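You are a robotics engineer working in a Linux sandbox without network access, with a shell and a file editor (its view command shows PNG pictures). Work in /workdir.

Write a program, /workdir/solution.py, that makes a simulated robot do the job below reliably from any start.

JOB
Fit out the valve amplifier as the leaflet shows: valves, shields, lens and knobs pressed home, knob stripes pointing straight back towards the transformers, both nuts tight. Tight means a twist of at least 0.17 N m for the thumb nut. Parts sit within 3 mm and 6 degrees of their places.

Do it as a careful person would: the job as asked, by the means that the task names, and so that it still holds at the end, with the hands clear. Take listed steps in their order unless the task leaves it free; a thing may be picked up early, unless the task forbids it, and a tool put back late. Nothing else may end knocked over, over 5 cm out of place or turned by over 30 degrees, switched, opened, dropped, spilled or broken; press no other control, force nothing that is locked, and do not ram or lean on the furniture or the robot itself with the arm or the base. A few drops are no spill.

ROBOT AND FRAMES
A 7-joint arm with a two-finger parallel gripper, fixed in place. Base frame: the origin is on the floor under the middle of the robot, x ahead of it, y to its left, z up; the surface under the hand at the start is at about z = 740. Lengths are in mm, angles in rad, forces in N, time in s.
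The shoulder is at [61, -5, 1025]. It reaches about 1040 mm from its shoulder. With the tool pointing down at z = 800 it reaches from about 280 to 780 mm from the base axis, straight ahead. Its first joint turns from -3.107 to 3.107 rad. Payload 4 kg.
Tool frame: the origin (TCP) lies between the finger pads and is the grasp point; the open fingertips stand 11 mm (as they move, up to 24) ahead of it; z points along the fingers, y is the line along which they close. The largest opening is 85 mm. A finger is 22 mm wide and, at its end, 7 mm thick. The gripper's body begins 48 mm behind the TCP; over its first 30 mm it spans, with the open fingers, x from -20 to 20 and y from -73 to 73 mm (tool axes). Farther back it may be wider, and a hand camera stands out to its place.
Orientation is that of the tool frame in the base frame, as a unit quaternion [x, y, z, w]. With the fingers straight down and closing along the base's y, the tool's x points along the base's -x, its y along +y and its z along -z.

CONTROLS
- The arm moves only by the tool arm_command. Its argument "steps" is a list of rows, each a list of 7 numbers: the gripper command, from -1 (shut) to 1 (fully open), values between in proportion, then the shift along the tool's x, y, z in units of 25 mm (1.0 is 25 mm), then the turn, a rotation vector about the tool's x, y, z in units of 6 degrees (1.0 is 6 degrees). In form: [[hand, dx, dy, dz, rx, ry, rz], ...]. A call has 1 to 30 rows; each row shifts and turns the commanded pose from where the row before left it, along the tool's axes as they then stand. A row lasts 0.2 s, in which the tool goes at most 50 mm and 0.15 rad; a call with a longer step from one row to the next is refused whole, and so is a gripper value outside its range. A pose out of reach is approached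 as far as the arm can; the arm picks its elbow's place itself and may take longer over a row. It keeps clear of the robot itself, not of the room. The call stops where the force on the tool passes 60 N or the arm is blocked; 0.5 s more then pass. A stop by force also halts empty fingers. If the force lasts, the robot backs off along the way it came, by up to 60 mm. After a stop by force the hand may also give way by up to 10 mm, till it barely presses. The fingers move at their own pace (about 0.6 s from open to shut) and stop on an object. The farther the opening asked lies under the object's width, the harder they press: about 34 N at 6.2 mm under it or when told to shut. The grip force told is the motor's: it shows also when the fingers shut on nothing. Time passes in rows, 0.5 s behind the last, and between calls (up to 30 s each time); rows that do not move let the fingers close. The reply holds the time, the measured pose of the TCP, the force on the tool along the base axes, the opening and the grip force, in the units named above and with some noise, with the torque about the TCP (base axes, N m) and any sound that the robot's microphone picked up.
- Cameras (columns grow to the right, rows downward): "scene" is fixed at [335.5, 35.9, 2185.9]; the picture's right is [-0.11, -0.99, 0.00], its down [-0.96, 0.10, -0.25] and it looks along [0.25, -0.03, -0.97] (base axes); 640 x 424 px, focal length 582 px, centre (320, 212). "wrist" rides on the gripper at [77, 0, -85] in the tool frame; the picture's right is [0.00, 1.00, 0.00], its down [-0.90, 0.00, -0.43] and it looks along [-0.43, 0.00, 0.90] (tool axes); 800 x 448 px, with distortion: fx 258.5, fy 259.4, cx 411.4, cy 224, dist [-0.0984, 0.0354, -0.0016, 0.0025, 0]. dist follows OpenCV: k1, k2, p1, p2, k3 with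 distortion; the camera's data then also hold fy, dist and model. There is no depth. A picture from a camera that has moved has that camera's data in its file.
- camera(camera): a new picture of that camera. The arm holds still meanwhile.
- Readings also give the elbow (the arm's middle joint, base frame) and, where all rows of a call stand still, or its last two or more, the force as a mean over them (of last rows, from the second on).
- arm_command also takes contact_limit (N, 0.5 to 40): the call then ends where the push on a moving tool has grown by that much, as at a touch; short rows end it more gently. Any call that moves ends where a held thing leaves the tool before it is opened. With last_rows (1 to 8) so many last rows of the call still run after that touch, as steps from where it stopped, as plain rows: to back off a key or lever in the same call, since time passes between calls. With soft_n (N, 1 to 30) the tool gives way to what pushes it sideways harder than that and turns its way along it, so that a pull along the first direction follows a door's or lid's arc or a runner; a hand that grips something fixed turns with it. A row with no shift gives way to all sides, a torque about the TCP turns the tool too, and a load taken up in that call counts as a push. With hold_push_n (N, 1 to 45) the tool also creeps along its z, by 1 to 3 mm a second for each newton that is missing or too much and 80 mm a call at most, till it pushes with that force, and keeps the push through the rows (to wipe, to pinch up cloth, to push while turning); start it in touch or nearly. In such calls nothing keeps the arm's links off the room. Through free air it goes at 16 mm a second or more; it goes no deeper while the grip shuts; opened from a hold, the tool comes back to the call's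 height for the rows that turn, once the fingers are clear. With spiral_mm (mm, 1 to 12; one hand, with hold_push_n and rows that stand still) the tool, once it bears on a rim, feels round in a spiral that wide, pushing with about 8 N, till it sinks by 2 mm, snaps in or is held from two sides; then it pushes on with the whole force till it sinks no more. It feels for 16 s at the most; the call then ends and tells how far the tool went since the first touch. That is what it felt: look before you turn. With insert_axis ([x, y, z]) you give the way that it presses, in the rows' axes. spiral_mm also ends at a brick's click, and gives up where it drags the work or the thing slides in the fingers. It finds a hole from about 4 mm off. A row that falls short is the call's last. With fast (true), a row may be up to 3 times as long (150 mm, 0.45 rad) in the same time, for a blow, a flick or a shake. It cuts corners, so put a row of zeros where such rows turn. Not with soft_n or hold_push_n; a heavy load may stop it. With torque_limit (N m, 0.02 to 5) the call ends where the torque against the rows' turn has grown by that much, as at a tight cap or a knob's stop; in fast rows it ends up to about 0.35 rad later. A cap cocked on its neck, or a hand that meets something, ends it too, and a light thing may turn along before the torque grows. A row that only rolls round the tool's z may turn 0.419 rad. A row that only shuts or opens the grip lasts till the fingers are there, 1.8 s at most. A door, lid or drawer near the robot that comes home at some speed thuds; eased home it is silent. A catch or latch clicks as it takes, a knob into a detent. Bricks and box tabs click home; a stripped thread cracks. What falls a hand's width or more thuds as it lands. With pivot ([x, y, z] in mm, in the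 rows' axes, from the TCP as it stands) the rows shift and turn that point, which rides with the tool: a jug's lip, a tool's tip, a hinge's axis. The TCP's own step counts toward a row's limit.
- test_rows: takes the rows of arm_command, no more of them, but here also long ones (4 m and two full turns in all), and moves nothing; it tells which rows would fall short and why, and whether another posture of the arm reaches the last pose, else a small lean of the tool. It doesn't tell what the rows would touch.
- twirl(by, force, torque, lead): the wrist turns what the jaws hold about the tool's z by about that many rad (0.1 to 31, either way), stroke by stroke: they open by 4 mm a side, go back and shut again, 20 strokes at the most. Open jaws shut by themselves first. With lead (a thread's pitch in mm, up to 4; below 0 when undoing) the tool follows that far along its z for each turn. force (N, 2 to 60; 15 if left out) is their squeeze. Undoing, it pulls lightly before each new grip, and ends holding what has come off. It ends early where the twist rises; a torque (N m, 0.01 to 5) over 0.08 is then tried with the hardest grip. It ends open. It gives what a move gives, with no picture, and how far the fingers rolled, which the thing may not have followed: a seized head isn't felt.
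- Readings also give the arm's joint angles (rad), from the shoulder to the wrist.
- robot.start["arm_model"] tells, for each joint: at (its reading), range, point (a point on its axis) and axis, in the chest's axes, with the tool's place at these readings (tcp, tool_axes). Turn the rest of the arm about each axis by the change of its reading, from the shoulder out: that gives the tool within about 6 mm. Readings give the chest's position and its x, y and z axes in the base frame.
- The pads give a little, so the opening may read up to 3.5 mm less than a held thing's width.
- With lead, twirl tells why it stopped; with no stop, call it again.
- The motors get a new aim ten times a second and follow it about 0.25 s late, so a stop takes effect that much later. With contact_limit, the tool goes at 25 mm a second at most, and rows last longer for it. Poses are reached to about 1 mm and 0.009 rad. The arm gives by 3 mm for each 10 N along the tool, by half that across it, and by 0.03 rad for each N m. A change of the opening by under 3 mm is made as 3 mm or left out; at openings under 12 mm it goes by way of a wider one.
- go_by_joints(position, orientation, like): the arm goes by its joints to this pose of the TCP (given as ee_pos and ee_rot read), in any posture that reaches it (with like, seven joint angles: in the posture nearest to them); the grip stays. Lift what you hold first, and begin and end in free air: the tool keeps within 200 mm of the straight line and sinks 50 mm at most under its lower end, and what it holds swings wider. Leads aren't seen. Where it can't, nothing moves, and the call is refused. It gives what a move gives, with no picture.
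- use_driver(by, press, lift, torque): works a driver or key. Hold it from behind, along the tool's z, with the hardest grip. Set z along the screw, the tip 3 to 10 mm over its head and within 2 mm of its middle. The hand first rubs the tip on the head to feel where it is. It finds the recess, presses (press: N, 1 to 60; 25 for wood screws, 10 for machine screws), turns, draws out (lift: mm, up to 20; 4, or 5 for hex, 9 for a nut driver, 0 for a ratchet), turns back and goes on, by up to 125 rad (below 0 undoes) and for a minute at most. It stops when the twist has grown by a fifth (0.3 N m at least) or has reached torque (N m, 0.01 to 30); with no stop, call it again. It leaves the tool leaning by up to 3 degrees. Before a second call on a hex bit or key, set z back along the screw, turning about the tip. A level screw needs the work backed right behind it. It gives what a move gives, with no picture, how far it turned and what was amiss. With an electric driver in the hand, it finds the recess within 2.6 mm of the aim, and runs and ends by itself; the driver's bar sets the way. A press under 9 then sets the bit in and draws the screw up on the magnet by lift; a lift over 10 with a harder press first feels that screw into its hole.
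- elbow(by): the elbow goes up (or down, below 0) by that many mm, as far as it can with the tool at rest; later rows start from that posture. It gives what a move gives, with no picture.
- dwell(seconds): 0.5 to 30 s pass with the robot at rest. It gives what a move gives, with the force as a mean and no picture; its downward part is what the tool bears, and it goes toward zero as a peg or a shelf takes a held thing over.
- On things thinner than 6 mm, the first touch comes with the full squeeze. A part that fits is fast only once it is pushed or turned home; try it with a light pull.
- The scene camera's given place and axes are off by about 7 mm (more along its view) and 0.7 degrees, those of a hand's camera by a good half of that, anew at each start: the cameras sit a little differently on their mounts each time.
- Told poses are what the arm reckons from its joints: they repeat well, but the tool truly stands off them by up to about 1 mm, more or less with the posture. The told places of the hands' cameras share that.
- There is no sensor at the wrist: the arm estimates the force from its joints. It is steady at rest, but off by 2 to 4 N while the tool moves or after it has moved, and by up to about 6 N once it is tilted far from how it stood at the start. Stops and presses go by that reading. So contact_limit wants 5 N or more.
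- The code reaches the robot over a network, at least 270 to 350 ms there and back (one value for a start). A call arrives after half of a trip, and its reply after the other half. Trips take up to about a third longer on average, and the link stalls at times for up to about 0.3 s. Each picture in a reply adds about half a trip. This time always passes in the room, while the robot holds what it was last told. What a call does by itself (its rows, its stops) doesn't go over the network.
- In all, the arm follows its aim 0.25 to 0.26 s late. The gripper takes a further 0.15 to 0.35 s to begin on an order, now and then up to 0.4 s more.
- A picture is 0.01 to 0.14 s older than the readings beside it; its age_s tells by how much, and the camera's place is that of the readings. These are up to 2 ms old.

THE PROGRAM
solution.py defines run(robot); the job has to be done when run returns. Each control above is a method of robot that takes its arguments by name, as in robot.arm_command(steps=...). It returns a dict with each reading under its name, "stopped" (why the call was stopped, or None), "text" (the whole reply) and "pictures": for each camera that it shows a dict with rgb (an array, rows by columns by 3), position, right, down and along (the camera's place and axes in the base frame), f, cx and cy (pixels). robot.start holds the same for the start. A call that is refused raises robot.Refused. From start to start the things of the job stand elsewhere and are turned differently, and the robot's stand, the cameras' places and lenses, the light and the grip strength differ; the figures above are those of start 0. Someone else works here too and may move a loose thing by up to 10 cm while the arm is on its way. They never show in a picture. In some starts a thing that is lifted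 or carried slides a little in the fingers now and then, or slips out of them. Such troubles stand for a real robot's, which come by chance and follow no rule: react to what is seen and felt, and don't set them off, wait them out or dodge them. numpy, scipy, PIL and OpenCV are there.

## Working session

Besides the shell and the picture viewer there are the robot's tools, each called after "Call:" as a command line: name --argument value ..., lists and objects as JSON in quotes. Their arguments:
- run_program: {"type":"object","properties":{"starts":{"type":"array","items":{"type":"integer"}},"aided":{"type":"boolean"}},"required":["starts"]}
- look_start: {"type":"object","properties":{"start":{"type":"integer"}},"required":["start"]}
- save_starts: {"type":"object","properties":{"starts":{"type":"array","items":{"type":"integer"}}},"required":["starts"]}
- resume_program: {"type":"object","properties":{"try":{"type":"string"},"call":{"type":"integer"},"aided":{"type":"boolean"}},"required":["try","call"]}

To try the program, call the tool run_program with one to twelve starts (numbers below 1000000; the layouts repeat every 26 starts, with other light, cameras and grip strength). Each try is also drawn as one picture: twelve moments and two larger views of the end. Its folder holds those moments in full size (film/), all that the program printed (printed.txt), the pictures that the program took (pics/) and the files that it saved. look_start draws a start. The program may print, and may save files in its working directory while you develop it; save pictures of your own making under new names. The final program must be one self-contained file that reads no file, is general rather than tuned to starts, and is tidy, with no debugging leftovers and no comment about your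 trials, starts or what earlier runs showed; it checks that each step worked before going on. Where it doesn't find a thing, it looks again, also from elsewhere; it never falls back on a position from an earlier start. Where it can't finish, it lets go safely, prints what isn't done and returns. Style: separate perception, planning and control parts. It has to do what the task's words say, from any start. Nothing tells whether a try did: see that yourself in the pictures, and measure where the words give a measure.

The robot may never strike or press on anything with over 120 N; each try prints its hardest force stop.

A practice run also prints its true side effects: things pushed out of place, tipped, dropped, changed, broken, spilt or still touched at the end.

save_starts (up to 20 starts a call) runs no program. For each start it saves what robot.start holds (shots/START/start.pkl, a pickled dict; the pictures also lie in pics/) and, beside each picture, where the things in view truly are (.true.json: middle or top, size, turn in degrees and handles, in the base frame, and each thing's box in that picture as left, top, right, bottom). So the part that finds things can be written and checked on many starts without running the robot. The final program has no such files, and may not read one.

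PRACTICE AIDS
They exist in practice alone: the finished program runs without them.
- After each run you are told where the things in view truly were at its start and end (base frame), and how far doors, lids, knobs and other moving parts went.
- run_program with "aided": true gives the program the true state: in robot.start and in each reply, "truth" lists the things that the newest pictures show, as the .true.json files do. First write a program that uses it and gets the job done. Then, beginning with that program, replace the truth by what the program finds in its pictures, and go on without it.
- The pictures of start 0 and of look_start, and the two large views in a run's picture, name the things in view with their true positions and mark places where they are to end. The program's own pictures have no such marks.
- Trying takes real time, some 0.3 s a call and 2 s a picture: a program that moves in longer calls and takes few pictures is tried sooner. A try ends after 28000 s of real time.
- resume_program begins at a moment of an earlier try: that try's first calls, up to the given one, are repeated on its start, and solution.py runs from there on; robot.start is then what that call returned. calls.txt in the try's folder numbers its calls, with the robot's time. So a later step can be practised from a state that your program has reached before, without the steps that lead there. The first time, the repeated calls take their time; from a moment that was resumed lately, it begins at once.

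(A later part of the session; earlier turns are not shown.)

```bash
cd /workdir && cat src/b1_view.py src/b2_parts.py
```

```text
# ======================================================================================
# Perception
# ======================================================================================


class Lens:
    """A camera's place and optics. The correction of its mounting is a shift and a turn in its own axes."""

    def __init__(self, picture, correction):
        told = Pose(axes_from(picture["along"], np.array(picture["right"])), picture["position"])
        self.error = Pose(Rotation.from_rotvec(correction[3:]).as_matrix(), correction[:3])
        self.pose = told @ self.error
        self.focal = np.array([picture["f"], picture.get("fy", picture["f"])])
        self.centre = np.array([picture["cx"], picture["cy"]]) - 0.5
        self.distortion = np.array(picture.get("dist", np.zeros(5)), float)

    def project(self, points):
        """Pixels of points in the base frame; those behind the camera land far outside the picture."""
        return self.project_local((np.asarray(points, float) - self.pose.p) @ self.pose.R)

    def project_local(self, local):
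        depth = np.maximum(local[..., 2], 1e-3)
        x, y = np.clip(local[..., 0] / depth, -4, 4), np.clip(local[..., 1] / depth, -4, 4)
        k1, k2, p1, p2 = self.distortion[:4]
        r2 = x * x + y * y
        radial = 1 + r2 * (k1 + k2 * r2)
        bent = np.stack([x * radial + 2 * p1 * x * y + p2 * (r2 + 2 * x * x),
                         y * radial + 2 * p2 * x * y + p1 * (r2 + 2 * y * y)], -1)
        return bent * self.focal + self.centre


def sample(image, pixels, outside=0.0):
    """Image values at an array of (column, row) positions with two leading dimensions."""
    pixels = np.asarray(pixels, np.float32)
    return cv2.remap(image, pixels[..., 0], pixels[..., 1], cv2.INTER_LINEAR, borderValue=(outside,) * 3)


def plane_grid(frame, half_x, half_y, step):
    """Points on a frame's xy plane: rows run along its y, columns along its x."""
    x, y = (np.arange(-round(half / step), round(half / step) + 1) * step for half in (half_x, half_y))
    return frame.p + x[None, :, None] * frame.R[:, 0] + y[:, None, None] * frame.R[:, 1]


def fill_hull(mask, pixels, value):
    cv2.fillConvexPoly(mask, cv2.convexHull(np.clip(pixels, -3000, 3000).round().astype(np.int32)), value)


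COLOURS = ["wood", "black", "sheen", "glass", "dome", "pins", "steel", "hollow", "orange", "red", "bore", "brass"]


def ramp(value, zero, one):
    return np.clip((value - zero) / (one - zero), 0, 1)


def colour_fits(light, redness, yellowness):
    """How well tones fit each of COLOURS, from 0 to 1. Wood is at zero in all three."""
    grey = ramp(yellowness, -0.05, -0.17) * ramp(redness, 0.15, 0.05)
    dull = ramp(yellowness, 0.45, 0.3) * ramp(redness, 0.3, 0.2)
    dark = ramp(light, -0.4, -0.8) * dull
    dim = ramp(light, -0.15, -0.4) * dull
    glare = ramp(light, 0.15, 0.35) * ramp(redness, -0.05, -0.13) * ramp(yellowness, -0.22, -0.08)
    red = np.maximum(ramp(redness, 0.3, 0.7), ramp(redness, 0.1, 0.3) * ramp(yellowness, -0.15, -0.25))
    wood = ramp(np.abs(yellowness), 0.18, 0.1) * ramp(np.abs(redness), 0.13, 0.07) * ramp(light, -0.75, -0.4)
    return [wood,
            np.maximum(dark, 0.5 * grey),
            np.maximum(dark, grey * ramp(light, 0.2, -0.4).clip(0.5)),
            np.maximum(grey * ramp(light, 0.3, -0.3).clip(0.5), 0.6 * dim) * ramp(light, -1.2, -0.85),
            ramp(light, -0.3, -0.65) * dull,
            np.maximum(grey, 0.5 * dim),
            np.maximum(grey, 0.4 * dim) * ramp(light, -0.7, -0.45),
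            np.maximum(dark, 0.5 * np.maximum(grey, dim)),
            ramp(redness, 0.12, 0.3) * ramp(redness, 0.85, 0.65) * ramp(yellowness, -0.2, 0),
            red,
            np.maximum(red, ramp(light, -0.2, -0.5)),
            np.maximum(ramp(yellowness, 0.15, 0.45) * ramp(redness, 0.38, 0.24), glare)]


class View:
    """A picture of the hand camera, with the parts of it that the hand does not hide."""

    def __init__(self, picture, opening, correction):
        self.picture, self.opening = picture, opening
        self.rgb = picture["rgb"]
        self.correct(correction)

    def correct(self, correction):
        self.lens = Lens(self.picture, correction)
        to_camera = (CAMERA_ON_HAND @ self.lens.error).inverse()
        fingers = [loft_points(piece, 20) * side for piece in finger_pieces(self.opening)
                   for side in ([1, 1, 1], [1, -1, 1])]
        hidden = np.zeros(self.rgb.shape[:2], np.uint8)
        for points in fingers + [loft_points(piece, 20) for piece in HAND_PIECES]:
            fill_hull(hidden, self.lens.project_local(to_camera(points)), 1)
        margin = 9 if np.any(correction) else 35
        self.clear = 1 - cv2.dilate(hidden, np.ones((margin, margin), np.uint8)).astype(np.float32)

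    def tones(self):
        """Per pixel: brightness, red over green and green over blue, as logarithms, each against the wood nearby."""
        red, green, blue = cv2.split(np.log(cv2.GaussianBlur(self.rgb.astype(np.float32), (0, 0), 0.5) + 8))
        tones = cv2.merge([(red + 2 * green + blue) / 4, red - green, green - blue])
        coarse = tones[2::4, 2::4]
        wood = (self.clear[2::4, 2::4] > 0) & np.all((coarse > [3.8, 0.13, 0.28]) & (coarse < [6, 0.45, 0.7]), axis=2)
        typical = np.array([4.7, 0.26, 0.46])
        if wood.sum() > 200:
            wood &= coarse[..., 2] > np.percentile(coarse[wood, 2], 92) - 0.17      # the wall is greyer
            typical = np.median(coarse[wood], axis=0)
        weight = (wood & np.all(np.abs(coarse - typical) < [1, 0.07, 0.14], axis=2)).astype(np.float32)
        nearby = ((cv2.GaussianBlur(coarse * weight[..., None], (0, 0), 10) + 0.01 * typical)
                  / (cv2.GaussianBlur(weight, (0, 0), 10) + 0.01)[..., None])
        return tones - cv2.resize(nearby.astype(np.float32), tones.shape[1::-1])

    def colours(self):
        """One layer for each of COLOURS, stacked row-wise: how well each pixel fits it, from 0 to 255."""
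        return (np.vstack(colour_fits(*cv2.split(self.tones()))) * 255).astype(np.uint8)

    def bare(self):
        """Where the picture shows plain wood; a pale thing in the shade is a little darker and greyer."""
        light, _, yellowness = cv2.split(cv2.blur(self.tones(), (3, 3)))
        wood = (self.colours[:len(self.rgb)] > 128) & (np.maximum(light, yellowness) > -0.05)
        return cv2.erode(wood.astype(np.uint8), np.ones((3, 3)))

    def colour_at(self, points, layers):
        """How well the points fit the given layers of COLOURS, from 0 to 1."""
        pixels = self.lens.project(points)
        rows = len(self.rgb)
        pixels[..., 1] = np.clip(pixels[..., 1], 0, rows - 1) + rows * layers
        return sample(self.colours, pixels) / np.float32(255)

    def cover(self, mask, points, value):
        """Paints the outline of a convex thing, given by points on it, into a mask of the picture."""
        ahead = unit(points - self.lens.pose.p) @ self.lens.pose.axis > 0.35
        if np.count_nonzero(ahead) > 2:
            fill_hull(mask, self.lens.project(points[ahead]), value)

    def share_shown(self, points):
        """The share of some points that are in the picture and not behind the hand."""
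        return np.mean(sample(self.clear, self.lens.project(points)[None]) > 0.99)

    def flatten(self, image, points):
        """An image's values at a grid of points, and where these are in clear view."""
        pixels = self.lens.project(points)
        return sample(image.astype(np.float32), pixels), sample(self.clear, pixels) > 0.99


# ---- The amplifier and the camera's mounting ----


def deck_print(x, y):
    """The brightness of the amplifier's deck at these points, seen from above, and where it counts."""
    def within(places, radius):
        return np.min([np.hypot(x - a, y - b) for a, b in places], axis=0) < radius

    shade = np.where(np.abs(y) < 111, np.where(np.abs(x) < 148, 1.0, np.where(np.abs(x) < 162, 0.15, 0.5)), 0.5)
    shade[within(RINGS, 21) & ~within(RINGS, 16.8)] = 0.1
    shade[within(COLLARS, 12) | within(DIALS + [LAMP], 4)] = 0.5
    for a, b in TRANSFORMERS:
        shade[(np.abs(x - a) < 39) & (np.abs(y - b) < 25)] = 0.1
    return shade, (np.abs(x) < 170) & (np.abs(y + 10) < 115)


def best_match(image, template, mask=None):
    """The best correlation, and its (x, y) offset from the image's middle in pixels."""
    scores = np.nan_to_num(cv2.matchTemplate(image, template, cv2.TM_CCOEFF_NORMED, mask=mask), posinf=0, neginf=0)
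    _, score, _, (u, v) = cv2.minMaxLoc(scores)
    if not (0 < u < scores.shape[1] - 1 and 0 < v < scores.shape[0] - 1):
        return 0.0, np.zeros(2)
    peak = [at + 0.5 * (before - after) / min(before + after - 2 * score, -1e-9)
            for at, (before, _, after) in ((u, scores[v, u - 1:u + 2]), (v, scores[v - 1:v + 2, u]))]
    return score, np.array(peak) - (np.array(scores.shape[::-1]) - 1) / 2


def slide_and_turn(image, frame, step, drawing, half, yaws):
    """Matches a drawing, which gives a shade and a mask for points, to an image taken over a frame's plane.

    Gives the best correlation and the drawing's pose there.
    """
    best = 0.0, frame
    for yaw in yaws:
        x, y, _ = plane_grid(Pose(turn(Z, -yaw), np.zeros(3)), half, half, step).transpose(2, 0, 1)
        shade, mask = (layer.astype(np.float32) for layer in drawing(x, y))
        score, offset = best_match(image.astype(np.float32), cv2.GaussianBlur(shade, (0, 0), 0.8), mask)
        if score > best[0]:
            best = score, frame @ Pose(turn(Z, yaw), np.append(offset * step, 0))
    return best


def degrees_range(half, step):
    return np.radians(np.arange(-half, half + step / 2, step))


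def match_deck(view, guess, span, step, yaws):
    """Looks for the deck's print round a guess; gives the best score and pose."""
    grid = plane_grid(guess, span + 200, span + 200, step)
    blue, clear = view.flatten(np.sqrt(view.rgb[..., 2], dtype=np.float32), grid)
    if clear.sum() * step ** 2 < 4e4:
        return 0.0, guess
    return slide_and_turn(np.where(clear, blue, np.median(blue[clear])), guess, step, deck_print, 200, yaws)


def find_amplifier(view):
    """How well the amplifier's deck shows in a picture, up to 1, and its rough pose."""
    ahead = Pose(np.eye(3), np.append(view.lens.pose.p[:2] * 1.3, DECK_Z))
    _, rough = match_deck(view, ahead, 600, 5.0, degrees_range(177, 6))
    return match_deck(view, rough, 20, 2.0, degrees_range(6, 1))


def mark_template(dial, step):
    """A printed dial or socket ring as a template and its mask."""
    x, y, _ = plane_grid(Pose(np.eye(3), np.zeros(3)), 24, 24, step).transpose(2, 0, 1)
    r = np.hypot(x, y)
    ink, mask = (r > 16.8) & (r < 21), (r > 12.5) & (r < 24)
    if dial:
        ink = np.any([np.hypot(x - 14.5 * math.sin(a), y - 14.5 * math.cos(a)) < (0.8 if a else 1.5)
                      for a in degrees_range(120, 30)], axis=0)
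        mask = (r > 11.8) & (r < 18) & (y > -13)
    return cv2.GaussianBlur(1 - ink.astype(np.float32), (0, 0), 0.5 / step), mask.astype(np.float32)


def find_marks(view, amp, span):
    """The dials and rings seen near their expected places, as (point on the deck, pixel) pairs.

    A wide search allows for a wrong scale, and takes only the rings.
    """
    step, found = 0.4, []
    searches = [(RINGS, False, 2, 0.4)] if span > 8 else [(DIALS, True, 1, 0.5), (RINGS, False, 2, 0.75)]
    for places, dial, channel, least in searches:
        template, mask = mark_template(dial, step)
        for x, y in places:
            frame = amp @ Pose(np.eye(3), [x, y, 0])
            patch, clear = view.flatten(view.rgb[..., channel], plane_grid(frame, 24 + span, 24 + span, step))
            if clear.mean() > 0.9:
                score, offset = best_match(patch, template, mask)
                if score > least:
                    found.append((np.array([x, y, 0.0]), view.lens.project(frame(np.append(offset * step, 0)))))
    return found


def adjust(views, sightings, amp, correction):
    """Fits the amplifier's pose and the camera's correction to the marks seen in each view.

    The arm's told poses are slightly off in each posture, so each view may also shift a little.
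    """
    seen = [(view, *map(np.array, zip(*marks))) for view, marks in zip(views, sightings) if marks]
    spread = np.array([6, 6, 12, 0.015, 0.015, 0.015])

    def unpack(v):
        return amp.turned(Z * v[3], amp.p).shifted(v[:3]), v[4:10] * spread

    def residuals(v):
        pose, mounting = unpack(v)
        errors = [(Lens(view.picture, mounting).project(pose(points) + shift) - pixels).ravel() / 0.3
                  for (view, points, pixels), shift in zip(seen, v[10:].reshape(-1, 3))]
        return np.concatenate(errors + [v[4:10], v[10:] / 0.4, [(pose.p[2] - DECK_Z) / 0.7]])

    start = np.concatenate([np.zeros(4), correction / spread, np.zeros(3 * len(seen))])
    return unpack(least_squares(residuals, start, loss="soft_l1", f_scale=2, x_scale="jac").x)


def calibrate(views, amp):
    """The amplifier's exact pose and the camera's correction, or None if too few marks are seen."""
    correction = np.zeros(6)
    guesses = [match_deck(view, amp, 20, 2.0, degrees_range(3, 1))[1] for view in views]
    for span in (16.0, 5.0, 2.5, 2.0):
        sightings = [find_marks(view, guess, span) for view, guess in zip(views, guesses)]
        if sum(len(marks) >= 2 for marks in sightings) < 4:
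            return None
        amp, correction = adjust(views, sightings, amp, correction)
        guesses = [amp] * len(views)
        for view in views:
            view.correct(correction)
    return amp, correction


# ---- The loose parts ----

LIKELY = 0.45       # the least score at which a part on the bare table counts as seen


def appearance(kind, pose, eye, spacing=1.5):
    """What a part shows to a camera at eye: points in its own frame, their layers of COLOURS and their shares.

    The points are those of its near side, and a band of bare wood round its outline.
    """
    points, normals, areas, colours = surface(kind, spacing)
    eye = pose.inverse()(eye)
    weights = areas * np.sum(normals * unit(eye - points), axis=1) * np.where(colours == "pins", 0.5, 1)
    front = weights > 0
    screen = axes_from(eye, unit([0.3, 0.9, 0.1]))
    depth = np.linalg.norm(eye)
    flat = points @ screen
    corners = cv2.convexHull((flat[:, :2] * depth / (depth - flat[:, 2:])).astype(np.float32))[:, 0]
    corners = np.vstack([corners, corners[:1]])
    along = np.append(0, np.cumsum(np.linalg.norm(np.diff(corners, axis=0), axis=1)))
    stops = np.arange(0, along[-1], spacing)
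    outline = np.column_stack([np.interp(stops, along, corners[:, i]) for i in range(2)])
    outward = unit(np.roll(outline, -1, 0) - np.roll(outline, 1, 0))[:, ::-1] * [1, -1]
    band = np.vstack([outline + outward * gap for gap in (1.2, 2.7, 4.2)]) @ screen[:, :2].T
    layers = [COLOURS.index(colour) for colour in colours[front]] + [0] * len(band)
    shares = np.zeros((len(layers), 2))
    shares[:-len(band), 0], shares[-len(band):, 1] = weights[front] / weights[front].sum(), 1 / len(band)
    return np.vstack([points[front], band]), np.array(layers), shares


def agreement(fits, shares):
    """One score from 0 to 1 out of the colour fits of a part's body and of the band round it."""
    body, band = (fits @ shares).T
    return body * (0.2 + 0.8 * band)


class Likeness:
    """Scores poses of a part near a given one, from 0 to 1, by how well they explain some views."""

    def __init__(self, kind, pose, views):
        self.looks = []
        for view in views:
            points, layers, shares = appearance(kind, pose, view.lens.pose.p, 2.0 if kind.radius > 14 else 1.3)
            seen = sample(view.clear, view.lens.project(pose(points))[None])[0] > 0.99
            if shares[seen].sum(axis=0).min() > 0.4:
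                self.looks.append((view, points[seen], layers[seen], shares[seen] / shares[seen].sum(axis=0)))

    def __call__(self, poses):
        scores = [agreement(view.colour_at(np.stack([pose(points) for pose in poses]), layers), shares)
                  for view, points, layers, shares in self.looks]
        return np.mean(scores, axis=0) if scores else np.zeros(len(poses))


def climb(score, pose, shifts, turns, steps):
    """Improves a pose by shifts along some directions and turns about some axes (given in rad per mm)."""
    moves = [(shift, np.zeros(3)) for shift in shifts] + [(np.zeros(3), axis) for axis in turns]
    moves = np.array(moves).reshape(-1, 6)
    for step in steps:
        trials = [pose.turned(move[3:], pose.p).shifted(move[:3]) for move in np.vstack([moves, -moves]) * step]
        here, *others = score([pose] + trials)
        ahead, behind = np.reshape(others, (2, -1))
        amounts = np.clip(0.5 * (ahead - behind) / np.maximum(2 * here - ahead - behind, 1e-4), -1, 1)
        move = amounts * step @ moves
        pose = pose.turned(move[3:], pose.p).shifted(move[:3])
    return pose


def fit_part(kind, pose, views, free=False, rough=4.0):
    """The part that fits the views best near a pose: at rest on its support, or else free in space."""
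    lever = GUARD_HALF_LENGTH / 2 if kind is GUARD else max(kind.top * 0.7, 15)
    along = heading(Part(kind, pose).yaw)
    shifts, turns = [along, np.cross(Z, along)], [Z / lever] if kind.long or Part(kind, pose).lies else []
    if free:
        shifts, turns = list(pose.R.T), list(pose.R.T[:3 if kind is GUARD else 2] / lever)
    elif kind.long:
        runs = rough * np.arange(-7, 8)
        scores = Likeness(kind, pose, views)([pose.shifted(run * along) for run in runs])
        pose = pose.shifted(runs[np.argmax(scores - np.abs(runs) / 1000)] * along)
    for steps in ((rough, rough, rough * 0.6, 2), (1.5, 1.0, 1.0)):
        likeness = Likeness(kind, pose, views)
        pose = climb(likeness, pose, shifts, turns, steps)
    return Part(kind, pose, likeness([pose])[0])


def best_views(point, views, count, clear_sight):
    """The views that show a point largest and most from above."""
    def quality(view):
        ray = view.lens.pose.p - point
        return unit(ray)[2] ** 2 / np.linalg.norm(ray)

    rim = point + 25 * np.array([[X, -X, Y, -Y]])
    usable = (view for view in sorted(views, key=quality, reverse=True)
              if sample(view.clear, view.lens.project(rim)).min() > 0.99 and clear_sight(point, view.lens.pose.p))
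    return list(itertools.islice(usable, count))


def mosaic(views, points, images, screens=()):
    """The views' images blended over a grid of points, each where it is seen most from above.

    Screens are point sets whose hulls may block the sight.
    """
    total, weights = 0.0, 1e-9
    for view in views:
        pixels, clear = view.lens.project(points), view.clear.copy()
        for screen in screens:
            view.cover(clear, screen, 0)
        ray = view.lens.pose.p - points
        distance = np.linalg.norm(ray, axis=-1)
        weight = (sample(clear, pixels) > 0.99) * (ray[..., 2] / distance) ** 16 * (300 / distance) ** 2
        weight = weight.astype(np.float32)
        total += weight * np.array([sample(image, pixels) for image in images(view)])
        weights = weights + weight
    return total / weights


def resting_models(kinds, floor):
    """For each kind, the poses in which a part may rest on a floor, over the origin."""
    def yaws(kind):
        return degrees_range(172.5, 15) if kind.lying else degrees_range(88.5, 3) if kind is GUARD else [0.0]

    return {kind: [resting_pose(kind, 0, 0, yaw).shifted((floor - TABLE_Z) * Z) for yaw in yaws(kind)] for kind in kinds}


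def propose(views, models, centre, half, screens, trust, step=2.5):
    """Rough parts, posed like the models of their kinds, that show in a level square round a centre.

    Trust weighs points from 0 to 1.
    """
    grid = plane_grid(Pose(np.eye(3), centre), half, half, step)
    layers = mosaic(views, grid.astype(np.float32), lambda view: np.split(view.colours, len(COLOURS)), screens) / 255
    solid = (cv2.blur(layers[1:].max(axis=0), (3, 3)) > 0.45).astype(np.uint8)
    solid &= 1 - cv2.morphologyEx(solid, cv2.MORPH_OPEN, np.ones((round(90 / step),) * 2, np.uint8))
    seeds = np.flatnonzero(solid * trust(grid))
    places = grid.reshape(-1, 3)[seeds]
    for kind, poses in models.items():
        scores = []
        for pose in poses:
            points, layer, shares = appearance(kind, pose, pose.p + 1e4 * Z, 7.0 if kind is GUARD else 4.0)
            x, y = np.round(pose(points)[:, :2] / step).astype(int).T
            offsets = (layer * len(grid) + y) * len(grid) + x
            scores.append(np.concatenate([agreement(layers.take(some[:, None] + offsets, mode="clip"), shares)
                                          for some in np.array_split(seeds, 16)]))
        best, which = np.max(scores, axis=0) * trust(places), np.argmax(scores, axis=0)
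        for _ in range(len(kind.places) + 4):
            if not len(best) or best.max() < 0.35:
                break
            i = best.argmax()
            yield Part(kind, poses[which[i]].shifted(places[i] * [1, 1, 0]))
            best[np.linalg.norm(places - places[i], axis=1) < (100 if kind is GUARD else 0.4 * kind.top + 10)] = 0


def end_over_end(pose):
    return pose @ Pose(turn(Y, math.pi), np.zeros(3))


def open_end_evidence(shield, views):
    """Above zero if a shield's seam and its dark mouth are at the end taken as the open one."""
    evidence, heights = 0.0, np.arange(-15, 15.1, 0.5)
    for view in views:
        eye, brightness = view.lens.pose.p, view.tones()[..., 0]
        towards = axes_from(shield.axis, eye - shield.p)
        arc = 14 * turn(Z, np.linspace(-0.8, 0.8, 15))[..., 0] @ towards.T
        light, clear = view.flatten(brightness, shield.p + arc[:, None] + np.outer(heights, shield.axis))
        if clear.all():
            line = light.mean(axis=0)
            dip = (line[:-8] + line[8:]) / 2 - line[4:-4]
            evidence += dip[np.abs(heights[4:-4] + 10) < 2].max() - dip[np.abs(heights[4:-4] - 10) < 2].max()
            end = np.sign((eye - shield.p) @ shield.axis)
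            face = shield(Z * end * SHIELD.top + 8 * turn(Z, degrees_range(170, 20))[..., 0])
            facing = unit(eye - face.mean(axis=0)) @ shield.axis * end
            darkness = -0.75 - np.median(view.flatten(brightness, face[None])[0])
            evidence -= 0.15 * end * np.clip(darkness, -0.3 * ramp(facing, 0.35, 0.55), 0.4 * ramp(facing, 0.1, 0.25))
    return evidence


def stripe_pose(knob, view, spread=174):
    """A knob's pose with its x axis along the stripe on its top, which is sought within so many degrees; or None."""
    def stripe(x, y):
        return ramp(np.abs(y), 1.5, 0.9) * ramp(x, -0.3, 0.3), (np.hypot(x, y) < 9.7) & (np.abs(y) < 5.5) & (x > -5)

    top = knob.shifted(knob.axis * KNOB.top)
    for half, yaws in ((15, degrees_range(spread, 6)), (11.5, degrees_range(6, 0.5))):
        blue, _ = view.flatten(view.rgb[..., 2], plane_grid(top, half, half, 0.25))
        score, top = slide_and_turn(blue, top, 0.25, stripe, 10, yaws)
    return Pose(top.R, knob.p) if score > 0.6 else None


def swung_pose(rectifier, line, view):
    """The held rectifier's pose if its orange base shows that it has swung about the line between the pads; or None."""
    red, green, blue = cv2.split(cv2.blur(view.rgb.astype(np.float32), (3, 3)) + 4)
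    orange = cv2.morphologyEx(np.uint8((red > 1.75 * green) & (green > 1.2 * blue)), cv2.MORPH_CLOSE, np.ones((1, 15)))
    points, _, _, colours = surface(RECTIFIER, 3.0)
    base, bulb = points[colours == "orange"], points[colours == "glass"]

    def fit(angle, slide):
        pose = rectifier.turned(line * angle, rectifier(np.mean(RECTIFIER.hold) * Z)) @ Pose(np.eye(3), slide * Z)
        drawn = np.zeros_like(orange)
        view.cover(drawn, pose(base), 1)
        near = cv2.dilate(drawn, np.ones((41, 41)))
        if pose.inverse()(view.lens.pose.p)[2] > base[:, 2].max():
            view.cover(drawn, pose(bulb), 0)
        return Part(RECTIFIER, pose, np.sum(orange & drawn) / (np.sum(orange & near | drawn) + 1))

    fits = [max((fit(angle, slide) for slide in (-3, 0, 3)), key=lambda part: part.score)
            for angle in (0, *degrees_range(84, 4))]
    best = max(fits, key=lambda part: part.score)
    return best.pose if best.score > max(fits[0].score + 0.07, 0.3) else None


def come_to_rest(part, supports):
    """A part's pose once it has sunk down where it is: flat on the table, or borne by what is under it."""
    kind = part.kind
    pose = resting_pose(kind, *part.pose.p[:2], part.yaw, part.tipped)

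    def depths(pose):
        points = Part(kind, pose).points(2.0)
        return supports.at(points) - points[:, 2]

    if np.count_nonzero(depths(pose) > 3) < 10:
        return pose
    across = np.cross(Z, heading(part.yaw))
    sloping = [pose.turned(across * angle, pose.p) for angle in degrees_range(28 * kind.long, 0.5)]
    return min((pose.shifted(depths(pose).max() * Z) for pose in sloping), key=lambda pose: pose.p[2])


def examine_guard(pose, views, first_pose):
    """Fits the guard: on its rest if it is where it first lay, else at the likeliest height and slope."""
    def fit(height, slope):
        flat = resting_pose(GUARD, *pose.p[:2], bearing(pose.R[:, 0]))
        return fit_part(GUARD, flat @ Pose(turn(Y, slope), height * Z), views)

    on_rest = fit(GUARD_REST_HEIGHT, 0)
    if not first_pose or np.linalg.norm(np.abs(first_pose.inverse()(on_rest.pose(100 * X))) - 100 * X) < 10:
        return on_rest
    return max(on_rest, fit(0, 0), fit(5, 0), fit(9, 0.07), fit(9, -0.07), key=lambda part: part.score)


def fit_resting(kind, pose, views, supports):
    """Fits a part on whatever bears it."""
    part = fit_part(kind, pose, views)
    for _ in range(2):
        pose = come_to_rest(part, supports)
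        if abs(pose.p[2] - part.pose.p[2]) > 1 or angle_between(pose.axis, part.pose.axis) > 0.03:
            part = fit_part(kind, pose, views)
    return part


def examine_lying(kind, pose, views, supports):
    """Fits a valve or a shield, and settles which way round it lies."""
    part = fit_resting(kind, pose, views, supports)
    if kind is SMALL:
        part = max(part, fit_part(kind, end_over_end(part.pose), views), key=lambda part: part.score)
    if kind is SHIELD and open_end_evidence(part.pose, views) < -0.005:
        part = fit_part(kind, end_over_end(part.pose), views, rough=1.5)
    return part


def bore_evidence(part, views):
    """How much darker a standing part's upper face is in its middle than farther out, as a logarithm.

    The lens is judged in red alone, in which its dome is as bright as the table.
    """
    rings = part.pose.p + part.kind.top * Z + np.multiply.outer([1.2, 6.5], turn(Z, degrees_range(170, 20))[..., 0])
    lights = np.log([view.flatten(view.rgb, rings)[0] + 8 for view in views])[..., :1 if part.kind is LENS else 3]
    middle, outer = lights.mean(axis=(0, 3))
    return np.median(outer) - middle.mean()


def examine_standing(known, views, supports):
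    """Fits a nut, a knob or the lens, which may have fallen on its side or on its head.

    Some views hardly tell whether it lies, or which end is its top; then what was known of it decides.
    """
    kind = known.kind

    def fit(near, tipped, yaws=(0,)):
        poses = [come_to_rest(Part(kind, resting_pose(kind, *near.pose.p[:2], known.yaw + yaw, tipped)), supports)
                 for yaw in yaws]
        return fit_resting(kind, max(poses, key=lambda pose: Likeness(kind, pose, views)([pose])[0]), views, supports)

    standing = fit(known, UPRIGHT)
    if standing.score < LIKELY / 2:
        return standing
    lying = fit(standing, ON_SIDE, degrees_range(180, 30)[1:])
    standing = max(standing, fit(lying, UPRIGHT), key=lambda part: part.score)
    on_head = fit(standing, ON_HEAD)
    if bore_evidence(on_head, views) > 0.1:
        standing = on_head
    lying.note = standing.note = (standing.score, lying.score, bore_evidence(on_head, views))
    if lying.score > standing.score + (-0.03 if known.lies else 0.01):
        return replace(lying, pose=end_over_end(lying.pose)) if lying.pose.axis @ known.pose.axis < -0.5 else lying
    if kind is KNOB and not standing.tipped:
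        nearest = min(views, key=lambda view: np.linalg.norm(view.lens.pose.p - standing.pose.p))
        standing.pose = stripe_pose(standing.pose, nearest) or standing.pose
    return standing


def overlap(a, b):
    """True if one part's core runs through the other."""
    def core(part):
        return part.pose.p + np.outer(np.linspace(-1, 1, 24) * part.kind.core, part.spine)

    apart = np.linalg.norm(core(a)[:, None] - core(b), axis=2).min()
    return apart < 0.7 * (a.kind.radius + b.kind.radius)
```

```bash
cd /workdir && cat src/d_control.py src/c4_looks.py; cat dev/clean.py; cat dev/wrap.py; cat tmp/u4.py
```

```text
# ======================================================================================
# Control
# ======================================================================================


class Arm:
    """Sends moves to the robot and keeps its latest readings."""

    def __init__(self, robot):
        self.robot = robot
        self.opening = FULL_OPENING
        self.sounds = ""
        self.note(robot.start)

    def note(self, reply):
        """Keeps a reply's readings; False if its call was stopped."""
        self.pose = Pose(Rotation.from_quat(reply["ee_rot"]).as_matrix(), reply["ee_pos"])
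        self.joints = np.array(reply["joint angles"])
        self.gap, self.force = reply["finger_gap"], np.array(reply["wrist_force"])
        self.text = reply.get("text", "")
        self.sounds += "".join(line for line in self.text.splitlines() if line.startswith("heard"))
        return not reply.get("stopped")

    def row(self, shift=(0, 0, 0), rotation=(0, 0, 0)):
        return [self.opening / FULL_OPENING * 2 - 1, *(float(v) / 25 for v in shift),
                *(math.degrees(v) / 6 for v in rotation)]

    def rows(self, start, goal, step):
        rotation = Rotation.from_matrix(start.R.T @ goal.R).as_rotvec()
        shift = goal.p - start.p
        count = math.ceil(max(np.linalg.norm(shift) / step, np.linalg.norm(rotation) / 0.12, 1))
        frames = start.R @ Rotation.from_rotvec(np.outer(np.arange(count) / count, rotation)).as_matrix()
        return [self.row(R.T @ shift / count, rotation / count) for R in frames]

    def run_rows(self, rows, **options):
        return all(self.note(self.robot.arm_command(steps=rows[first:first + 30], **options))
                   for first in range(0, len(rows), 30))

    def follow(self, poses, step=25.0, **options):
        """Moves in straight lines through some poses; False if the move was stopped."""
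        legs = itertools.pairwise([self.pose, *poses])
        return self.run_rows([row for start, goal in legs for row in self.rows(start, goal, step)], **options)

    def settle(self, goal):
        """Takes out what is left between the tool and a pose that it has all but reached."""
        if np.linalg.norm(goal.p - self.pose.p) > 0.5 or np.trace(goal.R.T @ self.pose.R) < 3 - 0.005 ** 2:
            self.follow([goal], 10.0)

    def feel_to(self, goal, limit=8.0):
        """Moves slowly to a pose; False if the tool touched something first."""
        return self.follow([goal], 4.0, contact_limit=limit)

    def lower(self, hold):
        """Comes down a hold's way with a part in the fingers; False if something was touched."""
        return self.follow(hold.way[1::-1], 10.0, contact_limit=10.0)

    def swing(self, way, posture):
        """Goes by the joints to the last of some poses, or through them all if that is refused; False if stopped."""
        try:
            return self.note(self.robot.go_by_joints(position=way[-1].p.tolist(), like=posture.tolist(),
                                                     orientation=Rotation.from_matrix(way[-1].R).as_quat().tolist()))
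        except self.robot.Refused:
            self.say("  refused", self.joints.round(1), posture.round(1))
            return self.follow(way)

    def set_opening(self, opening):
        if opening != self.opening:
            self.opening = float(opening)
            self.run_rows([self.row()])

    def holds(self, kind):
        return kind.width - 4.5 < self.gap < kind.width + 2.5

    @property
    def snapped(self):
        return "snap" in self.sounds

    def press_down(self, line, unloaded, least, most, floor):
        """Pushes the held part down a line, harder as it yields, till it snaps home; then eases off.

        The arm bends under a push, so each short step also steers the tool back to the line.
        """
        aim, touch = self.pose, self.pose.p[2]
        for _ in range(16):
            step = line.at_height(self.pose.p[2] - 3)
            aim = aim @ self.pose.inverse() @ step
            if not self.follow([step]):
                return
            enough = min(least + 8 * (touch - self.pose.p[2]), most)
            if self.snapped or self.force[2] - unloaded > enough or self.pose.p[2] < floor:
                break
        self.say("   push", round(self.force[2] - unloaded), round(touch - self.pose.p[2], 1))
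        self.run_rows(self.rows(aim, self.pose, 25.0))

    def spiral_in(self, width, force):
        """Feels round on a rim for the hole, and presses the held part into it."""
        self.run_rows([self.row()] * 2, hold_push_n=force, spiral_mm=width, insert_axis=(-Z @ self.pose.R).tolist())

    def twist(self, angle, about):
        """Turns the held part about the upright through a point."""
        pivot = self.pose.inverse()(about).tolist()
        self.run_rows([self.row(rotation=Z @ self.pose.R * angle / 4)] * 4, pivot=pivot)

    def drag(self, touch, by):
        """Comes down to bear lightly on what it touches at about a pose, moves level, and rises again."""
        for depth in (3, 5, 7):
            self.follow([touch.shifted(-depth * Z)], 1.5)
            if self.pose.p[2] > touch.p[2] - depth + 1.2:
                break
        self.follow([self.pose.shifted(by)], 3.0)
        self.follow([self.pose.shifted(10 * Z)], 2.0)

    def screw_down(self, angle, torque, pitch):
        """Turns a nut clockwise by about this angle, and ends open; True if the twist rose to the torque."""
        self.note(self.robot.twirl(by=angle, force=15, torque=torque, lead=pitch))
        self.opening = self.gap
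        return "rose to the torque" in self.text

    def picture(self):
        return self.robot.camera(camera="wrist")["pictures"]["wrist"]


# ---- Where to look from ----


def camera_pose(eye, look, up):
    """The tool's pose that has the hand camera at eye; up is where the top of its picture points."""
    return Pose(axes_from(look, np.cross(look, up)), eye) @ CAMERA_ON_HAND.inverse()


def look_outward(angle, radius, height, tilt):
    outward = heading(angle)
    return camera_pose(outward * radius + height * Z, outward * tilt - Z, outward)


def overview_poses():
    """Poses from which to look for the amplifier, the likeliest first."""
    return [look_outward(math.radians(angle), 520, 1200, tilt)
            for tilt in (0.09, 0.3) for angle in (-15, 25, -55, 65, -95, 105)]


def overview_of(point):
    """A pose that shows a spot from high up, clear of the fingers."""
    outward = heading(bearing(point))
    eye = outward * np.clip(np.linalg.norm(point[:2]) - 60, 450, 600) + 1200 * Z
    return camera_pose(eye, point - 110 * outward - eye, outward)


def calibration_poses(amp, spin):
    """Poses that show the deck from all round."""
    outward = heading(bearing(amp.p))
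    for roll, tilt in ((-100, 25), (-50, 10), (50, 10), (120, 20)):
        up, look = turn(Z, math.radians(roll) + spin) @ outward, unit(outward * math.tan(math.radians(tilt)) - Z)
        pose = camera_pose(amp.p - outward * 20 - up * 50 - look * 265, look, up)
        yield pose.shifted(max(950 - pose.p[2], 0) * Z)


def survey_poses(amp, spin):
    """Poses that show the whole table round the amplifier."""
    rings = ((430, -0.05, (-36, 0, 36)), (570, 0, (45, 15, -15, -45)),
             (min(720, np.linalg.norm(amp.p[:2]) + 130), 0.2, (-42, -21, 0, 21, 42)))
    near_edge = [heading(bearing(amp.p) + spin + angle) for angle in (0.4, -0.4)]
    return ([camera_pose(380 * outward + 1080 * Z, -Z, np.cross(Z, outward)) for outward in near_edge]
            + [look_outward(bearing(amp.p) + math.radians(angle) + spin, radius, 1080, tilt)
               for radius, tilt, angles in rings for angle in angles])


def poses_over(point):
    """Poses that show a spot on the table from above, from three sides; the fingers hide another patch in each."""
    outward = heading(bearing(point))
    for side, back, short in ((0, 0, 100), (-0.17, 60, 0), (0.17, 60, 50)):
        eye = heading(bearing(point) + side) * np.clip(np.linalg.norm(point[:2]) - back, 430, 760) + 1080 * Z
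        yield camera_pose(eye, point - short * outward - eye, outward)


def deck_poses(amp):
    """Poses that look straight down between the things on the amplifier's deck."""
    return [camera_pose(amp([x, y, 290]), -Z, heading(bearing(amp.p))) for y in (-60, 40) for x in (-130, 0, 130)]


def stand_off(hold, height):
    """The way from the travelling height down to where the tool is this far over a hold, and the rest of it."""
    way = [hold.tool, *hold.way]
    i = next(i for i, pose in enumerate(way) if pose.p[2] > hold.tool.p[2] + height)
    stop = between(way[i - 1], way[i], (hold.tool.p[2] + height - way[i - 1].p[2]) / (way[i].p[2] - way[i - 1].p[2]))
    return way[:i - 1:-1] + [stop]


def probing_lines(tool, kind):
    """A pose of the tool over a part's place, and then others ever farther round it.

    The pads centre a part between them, so the poses spread less that way.
    """
    across = unit(tool.R[:, 1] * [1, 1, 0])
    spots = [(i + j % 2 / 2, 0.8 * j) for i in range(-4, 5) for j in range(-2, 3)]
    spots.sort(key=lambda spot: math.hypot(spot[0], 1.3 * spot[1]))
    return [tool.shifted(kind.play * (x * np.cross(Z, across) + y * across)) for x, y in spots[:kind.tries]]
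"""Builds the final file from src without the development output."""
import glob, re, sys
s = "".join(open(f).read() for f in sorted(glob.glob("/workdir/src/[a-e]*.py")))
def cut(a, b=""):
    global s
    assert s.count(a) == 1, (s.count(a), a)
    s = s.replace(a, b)
cut('''    def say(self, *words):
        print(*words)

''')
cut('''        if not route:
            self.say("  no route", arm.joints.round(1), goal.round(1))
''')
cut('''        else:
            self.say("  touched", (arm.pose.p - plan.grip.tool.p).round(1))
''')
cut('''            tool = arm.pose
            if part.flat:''', '''            if part.flat:''')
cut("    note: tuple = None\n")
s = re.sub(r"^ *self\.say\(.*\n", "", s, flags=re.M)
s = re.sub(r"^ *lying\.note = .*\n", "", s, flags=re.M)
assert "say(" not in s
open(sys.argv[1], "w").write(s)


# ---- development wrapper: logs every call so that a try can be replayed ----
import pickle as _pickle, time as _time


class _Logged:
    def __init__(self, robot):
        self._robot, self.Refused, self.start = robot, robot.Refused, robot.start
        self._file = open("log.pkl", "wb")
        self._n = 0
        self._save("start", {}, robot.start)

    def _save(self, name, args, reply):
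        if isinstance(reply, dict) and reply.get("pictures"):
            reply = dict(reply, pictures={c: dict(p, rgb=None) for c, p in reply["pictures"].items()})
        _pickle.dump((self._n, name, args, reply), self._file)
        self._file.flush()

    def __getattr__(self, name):
        def call(**args):
            self._n += 1
            try:
                reply = getattr(self._robot, name)(**args)
            except self.Refused as refusal:
                self._save(name, args, str(refusal))
                raise
            self._save(name, args, reply)
            if isinstance(reply, dict) and reply.get("time_s", 0) > globals().get("DEV_LIMIT", 4200):
                raise SystemExit("dev time limit")
            return reply
        return call


_plain_run = run


def run(robot):
    try:
        _plain_run(_Logged(robot))
    except SystemExit as e:
        print(e)
    import resource
    open("say.txt", "a").write("peak MB %d\n" % (resource.getrusage(resource.RUSAGE_SELF).ru_maxrss / 1024))


import builtins as _b, traceback as _tb
_LOG = [None]


def _say(self, *words):
    with open("say.txt", "a") as f:
        _b.print(getattr(self.arm.robot, "_n", 0), *words, file=f)


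if "Job" in globals():
    Job.say = _say
    Arm.say = lambda self, *w: _say(type("J", (), {"arm": self})(), *w)
import sys,glob,time,json; sys.path.insert(0,'/workdir')
from dev.data import *
for s in sys.argv[1:]:
    b,_=load_bench('u'+s); P,corr,T,stood=pickle.load(open(f'tmp/up_{s}.pkl','rb'))
    V=[View(p,g,corr) for p,g in P]
    st=[(KINDS[l.split(' [')[0][:-2]],int(l.split(' [')[0][-1]),np.array(l.split('[')[1].split(']')[0].split(),float)) for l in stood]
    b.loose=[p for p in b.loose if any(NAMES[t['name']] is p.kind and np.linalg.norm(t['centre']-p.pose.p)<12 for t in T) or not p.kind.lying]
    t=time.time(); ly=find_parts(V,b,b.missing(),b.amp.p,760); t1=time.time()
    print(s,'missing',[k.name for k in b.missing()]); print('  as lying:',[(p.kind.name,p.pose.p.round().tolist(),round(float(p.score),2)) for p in ly])
    f=find_on_end(V,b,b.missing()*2); print('  time',round(t1-t,1),round(time.time()-t1,1))
    for p in f:
        k,fl,c=min(st,key=lambda a:np.linalg.norm(a[2]-p.pose.p))
        print('   ',p.kind.name,p.pose.p.round(),round(p.score,2),'flip',int(p.pose.axis[2]<0),'| true',k.name,fl,round(np.linalg.norm(c-p.pose.p),1))
```

```bash
cd /workdir && cat src/a1_base.py src/a2_things.py src/a3_parts.py
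```

```text
"""Fits out the valve amplifier: valves, shields, guard, nuts, knobs and lens.

The file has five parts: descriptions of the things, perception, planning, control and the job.
Lengths are in mm and forces in N; angles are in rad unless a name or a comment says degrees.
"""
import functools
import itertools
import math
from dataclasses import dataclass, field, replace

import cv2
import numpy as np
from scipy.optimize import least_squares
from scipy.spatial.transform import Rotation

# ======================================================================================
# Geometry and descriptions of the things
# ======================================================================================

X, Y, Z = np.eye(3)


def unit(v):
    v = np.asarray(v, float)
    return v / np.maximum(np.linalg.norm(v, axis=-1, keepdims=True), 1e-12)


def heading(angle):
    return np.array([math.cos(angle), math.sin(angle), 0.0])


def bearing(v):
    return math.atan2(v[1], v[0])


def wrap(angle):
    return (angle + math.pi) % math.tau - math.pi


def turn(axis, angle):
    """Rotation matrices about one axis; the angle may be an array."""
    x, y, z = axis
    cross = np.array([[0, -z, y], [z, 0, -x], [-y, x, 0]])
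    angle = np.asarray(angle, float)[..., None, None]
    return np.eye(3) + np.sin(angle) * cross + (1 - np.cos(angle)) * (cross @ cross)


def axes_from(z, x):
    """The frame with this z axis whose x axis is nearest to the given one."""
    z = unit(z)
    x = unit(x - np.dot(x, z) * z)
    return np.column_stack([x, np.cross(z, x), z])


def angle_between(a, b):
    return math.acos(np.clip(np.dot(unit(a), unit(b)), -1, 1))


class Pose:
    """A rigid placement: rotation matrix R and position p."""

    def __init__(self, R, p):
        self.R, self.p = np.asarray(R, float), np.asarray(p, float)

    def __matmul__(self, other):
        return Pose(self.R @ other.R, self.R @ other.p + self.p)

    def __call__(self, points):
        return np.asarray(points, float) @ self.R.T + self.p

    def inverse(self):
        return Pose(self.R.T, -self.R.T @ self.p)

    def shifted(self, by):
        return Pose(self.R, self.p + by)

    def at_height(self, z):
        return Pose(self.R, [*self.p[:2], z])

    def turned(self, rotation_vector, about):
        R = Rotation.from_rotvec(rotation_vector).as_matrix()
        return Pose(R @ self.R, about + R @ (self.p - about))

    @property
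    def axis(self):
        return self.R[:, 2]


# ---- The hand, in the tool frame ----

FULL_OPENING = 85.0
PAD_WIDTH, PAD_LENGTH = 22.0, 37.5
CAMERA_ON_HAND = Pose(axes_from([-0.43, 0, 0.9027], Y), [77, 0, -85])


def fingertip(opening):
    """How far the fingertips stand ahead of the TCP; they swing forward as they shut."""
    return 24 - 57.15 * (0.995 - math.sqrt(1 - ((opening / 2 - 5.6) / 57.15) ** 2))


def finger_pieces(opening):
    """One finger as lofts between rectangles (z, x from, x to, y from, y to); the pad comes first."""
    y, z = opening / 2, fingertip(opening)
    crank = -62 - 0.27 * opening
    return [((z, -11, 11, y, y + 7), (z - PAD_LENGTH, -11, 11, y, y + 7)),
            ((z - 6, -7.5, 7.5, y + 7, y + 13), (z - 38, -7.5, 7.5, y + 7, y + 13)),
            ((z - 36, -14, 14, y, y + 14), (z - 46, -19, 19, y, y + 30)),
            ((z - 46, -14, 14, y + 17, y + 31), (crank + 3, -14, 14, 52, 68)),
            ((z - 46, -19, 19, y, y + 14), (-77, -19, 19, 6, 20))]


HAND_PIECES = [((-48, -20, 20, -22, 22), (-75, -30, 30, -42, 42)),
               ((-66, -14, 14, -68, 68), (-93, -14, 14, -68, 68)),
               ((-75, -30, 30, -42, 42), (-100, -38, 38, -42, 42))]
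WRIST_PIECES = [((-100, -38, 38, -36, 36), (-310, -45, 45, -43, 43)),
                ((-83, -55, -35, -17, 17), (-118, -55, -35, -17, 17)),
                ((-82, 66, 90, -14, 14), (-110, 66, 99, -14, 14)),
                ((-105, 45, 85, -14, 14), (-128, 37, 70, -14, 14)),
                ((-143, 37, 78, -46, 46), (-167, 37, 78, -46, 46))]


def loft_points(piece, spacing=1000.0):
    """Points on the surface of a loft; with a wide spacing, just its corners."""
    front, back = np.array(piece, float)
    sizes = abs(front[0] - back[0]), max(front[2] - front[1], back[2] - back[1]), front[4] - front[3]
    grid = np.array(list(itertools.product(*(np.linspace(0, 1, math.ceil(s / spacing) + 1) for s in sizes))))
    t, u, v = grid[np.any((grid == 0) | (grid == 1), axis=1)].T
    z, x0, x1, y0, y1 = (front + np.outer(t, back - front)).T
    return np.column_stack([x0 + u * (x1 - x0), y0 + v * (y1 - y0), z])


def both_sides(points):
    return np.vstack([points, points * [1, -1, 1]])


# ---- The amplifier: origin in the middle of its deck, x to the right, y to the back ----

TABLE_Z = 740.0
DECK_HEIGHT = 52.0
DECK_Z = TABLE_Z + DECK_HEIGHT
RINGS = [(-62, 12), (0, 12), (62, 12)]
COLLARS = [(-75, -42), (-15, -42), (45, -42)]
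DIALS = [(-108, -85), (-46, -85), (16, -85), (78, -85)]
POSTS = [(-112, 12), (112, 12)]
LAMP = (124, -85)
TRANSFORMERS = [(-70, 77), (30, 77)]
DECK_BLOCKS = [(TRANSFORMERS, 41, 26, 67), ([(113, 76)], 16, 16, 61), (POSTS, 6, 6, 94), (POSTS, 3, 3, 110),
               (COLLARS, 12, 12, 12), (DIALS + [LAMP], 4, 4, 13)]      # places, half sizes and height


# ---- The valve rack: origin in the middle of its top ----

RACK_SIZE = (200.0, 110.0, 18.0)
RACK_HOLES = [(x, 30, 10.5) for x in (-77.5, -15.5, 46.5)] + [(x, -30, 7) for x in (-46.5, 15.5, 77.5)]


# ---- The riser: origin over the front of its legs, in the middle of its top, y to the back ----

RISER_Z = 850.0
RISER_HALF_WIDTH, RISER_OVERHANG = 226.0, 6.0
RISER_OPENING = (204.0, 17.0)       # the half width between its legs, and how far under its top that begins
LEAFLET_SIZE = (420.0, 148.0, 262.0)        # it leans back on the riser
BENCH_HALF_WIDTH, BENCH_DEPTH = 680.0, 545.0        # the stretch of table before the riser
WALL_DEPTH = 200.0


# ---- The parts: each has its origin in its middle and its z axis towards its top ----


@dataclass(frozen=True, eq=False)
class Kind:
    name: str
    places: list            # where on the deck the parts of this kind belong
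    seat: float             # height of a fitted part's middle over the deck
    profile: list           # (height, radius, colour up to the next entry), from the bottom up
    width: float            # between the pads
    hold: tuple             # the stretch of the body that the pads may touch
    anchors: tuple          # points of that stretch to aim the fingers at
    sunk: float             # when it is fitted, there is no room for fingers below this height
    lying: tuple = None     # if it rests on its side: height of its middle and rise of its axis
    rise: float = 22.0      # how far over its seat it is well clear of all that stands there
    rim: float = 12.0       # how far over its seat it stands if it just misses
    play: float = 1.8       # the spacing of tries that are sure to hit its hole or stud
    tries: int = 12
    rubs: bool = False      # whether it may be rubbed round on a rim without harm
    yaws: tuple = tuple(np.radians(np.arange(0, 360, 15)))      # how it may be turned when fitted

    @property
    def foot(self):
        return self.profile[0][0]

    @property
    def top(self):
        return self.profile[-1][0]

    @property
    def radius(self):
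        return max(r for _, r, _ in self.profile)

    @property
    def core(self):
        """Half the length of the line that the part surrounds by about its radius."""
        return max((GUARD_HALF_LENGTH if self is GUARD else self.top) - self.radius, 0)

    @property
    def long(self):
        return self.hold[1] - self.hold[0] > 20 or bool(self.lying)


OUTPUT = Kind("output valve", RINGS[:2], 37,
              [(-47.5, 0, "pins"), (-47.5, 9, "pins"), (-37, 9, "black"), (-37, 16, "black"), (-15.5, 16, "black"),
               (-15.5, 15, "glass"), (36, 15, "dome"), (42, 12, "dome"), (46, 7, "dome"), (47.5, 0, None)],
              31.0, hold=(-14, 36), anchors=(-4, 4, 12, 20, 28), sunk=-30, lying=(15.4, -0.02), play=2.7, tries=7)
RECTIFIER = Kind("rectifier valve", RINGS[2:], 39,
                 [(-49.5, 0, "pins"), (-49.5, 9, "pins"), (-38.5, 9, "orange"), (-38.5, 15, "orange"),
                  (-15, 15, "glass"), (-6, 15.5, "glass"), (12, 19, "glass"), (33, 14, "glass"), (39, 14, "dome"),
                  (46, 9.5, "dome"), (49.5, 0, None)],
                 38.5, hold=(5, 19), anchors=(8, 12, 16), sunk=-30, lying=(18.0, 0.087), play=2.7, tries=7)
SMALL = Kind("small valve", COLLARS, 21,
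             [(-27.5, 0, "pins"), (-27.5, 6.5, "pins"), (-20.5, 6.5, "pins"), (-20.5, 10, "glass"), (20, 10, "dome"),
              (24, 7.5, "dome"), (26.5, 4, "dome"), (27.5, 0, None)],
             20.5, hold=(-20, 20), anchors=(-8, 0, 4, 8, 12), sunk=-7, lying=(10.0, 0.0), rubs=True)
SHIELD = Kind("valve shield", COLLARS, 27, [(-27, 0, "hollow"), (-27, 14, "steel"), (27, 14, "steel"), (27, 0, None)],
              28.5, hold=(-27, 27), anchors=(-20, -12, -4, 4, 12, 20), sunk=-13, lying=(14.0, 0.0), rise=59,
              play=1.2, tries=25)
GUARD = Kind("valve guard", [(0, 12)], 97, [(-3, 15, "black"), (3, 15, None)],
             30.0, hold=(-100, 100), anchors=(-88, -45, -31, -14, 0, 14, 31, 45, 88), sunk=-20, rise=26, rim=16,
             tries=25, yaws=(0, math.pi))
NUT = Kind("thumb nut", POSTS, 107, [(-7, 0, "brass"), (-7, 12.5, "brass"), (7, 12.5, "brass"), (7, 0, None)],
           24.7, hold=(-7, 7), anchors=(-4, 0, 4), sunk=-7, tries=25)
KNOB = Kind("knob", DIALS, 11, [(-8.5, 0, "sheen"), (-8.5, 11.3, "black"), (8.5, 11.3, "sheen"), (8.5, 0, None)],
            22.4, hold=(-8.5, 8.5), anchors=(-4, 0, 4), sunk=-9, rubs=True, yaws=(math.pi / 2,))
LENS = Kind("lamp lens", [LAMP], 10,
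            [(-8, 0, "bore"), (-8, 4.5, "red"), (-8, 8.5, "red"), (2, 8.5, "red"), (6, 6, "red"), (8, 0, None)],
            16.5, hold=(-8, 3), anchors=(-5, -2, 1), sunk=-8, rubs=True)
LEAFLET_ORDER = [OUTPUT, RECTIFIER, SMALL, SHIELD, GUARD, NUT, KNOB, LENS]
GUARD_HALF_LENGTH, GUARD_REST_HEIGHT = 127.0, 14.0
GUARD_REST_BLOCKS = [(-70, 0, 8, 26, 14), (70, 0, 8, 26, 14), (0, 0, 70, 8, 5)]     # place, half sizes and height


UPRIGHT, ON_SIDE, ON_HEAD = range(3)        # by how many quarter turns a part that should stand has tipped over


def resting_pose(kind, x, y, yaw, tipped=UPRIGHT):
    """A part's pose at rest on the table. The yaw is that of its top if it lies, else that of its x axis."""
    height, rise = kind.lying or ((-kind.foot, kind.radius, kind.top)[tipped], (1 - tipped) * math.pi / 2)
    return Pose(turn(Z, yaw) @ turn(Y, math.pi / 2 - rise), [x, y, TABLE_Z + height])


@dataclass(eq=False)
class Part:
    kind: Kind
    pose: Pose
    score: float = 0.0
    note: tuple = None

    @property
    def spine(self):
        return self.pose.R[:, 0] if self.kind is GUARD else self.pose.axis

    @property
    def tipped(self):
        return UPRIGHT if self.kind.long else round(angle_between(self.pose.axis, Z) / (math.pi / 2))

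    @property
    def lies(self):
        return bool(self.kind.lying) or self.tipped == ON_SIDE

    @property
    def yaw(self):
        return bearing(self.pose.axis if self.lies else self.pose.R[:, 0])

    @property
    def on_deck(self):
        return self.pose.p[2] > DECK_Z

    @property
    def flat(self):
        """True if the part lies so low that only the very fingertips can take it."""
        return self.pose.p[2] < TABLE_Z + 4

    def points(self, spacing):
        return self.pose(surface(self.kind, spacing)[0])


@functools.cache
def surface(kind, spacing=1.5):
    """Points all over a part, with their outward normals, the areas they stand for and their colours."""
    if kind is GUARD:
        points = loft_points([(z, -GUARD_HALF_LENGTH, GUARD_HALF_LENGTH, -15, 15) for z in (-3, 3)], spacing)
        normals = unit(np.trunc(points / [GUARD_HALF_LENGTH, 15, 3]))
        return points, normals, np.full(len(points), spacing ** 2), np.full(len(points), "black")
    rows, colours = [], []
    for (s0, r0, colour), (s1, r1, _) in itertools.pairwise(kind.profile):
        length = math.hypot(s1 - s0, r1 - r0)
        rings = math.ceil(length / spacing)
        for t in (np.arange(rings) + 0.5) / rings:
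            s, r = s0 + t * (s1 - s0), r0 + t * (r1 - r0)
            count = math.ceil(math.tau * r / spacing)
            for a in (np.arange(count) + len(rows) * 0.38) * math.tau / count:
                rows.append([*(r * heading(a) + s * Z), *((s1 - s0) * heading(a) + (r0 - r1) * Z) / length,
                             math.tau * r / count * length / rings])
            colours += [colour] * count
    rows = np.array(rows)
    return rows[:, :3], rows[:, 3:6], rows[:, 6], np.array(colours)
```

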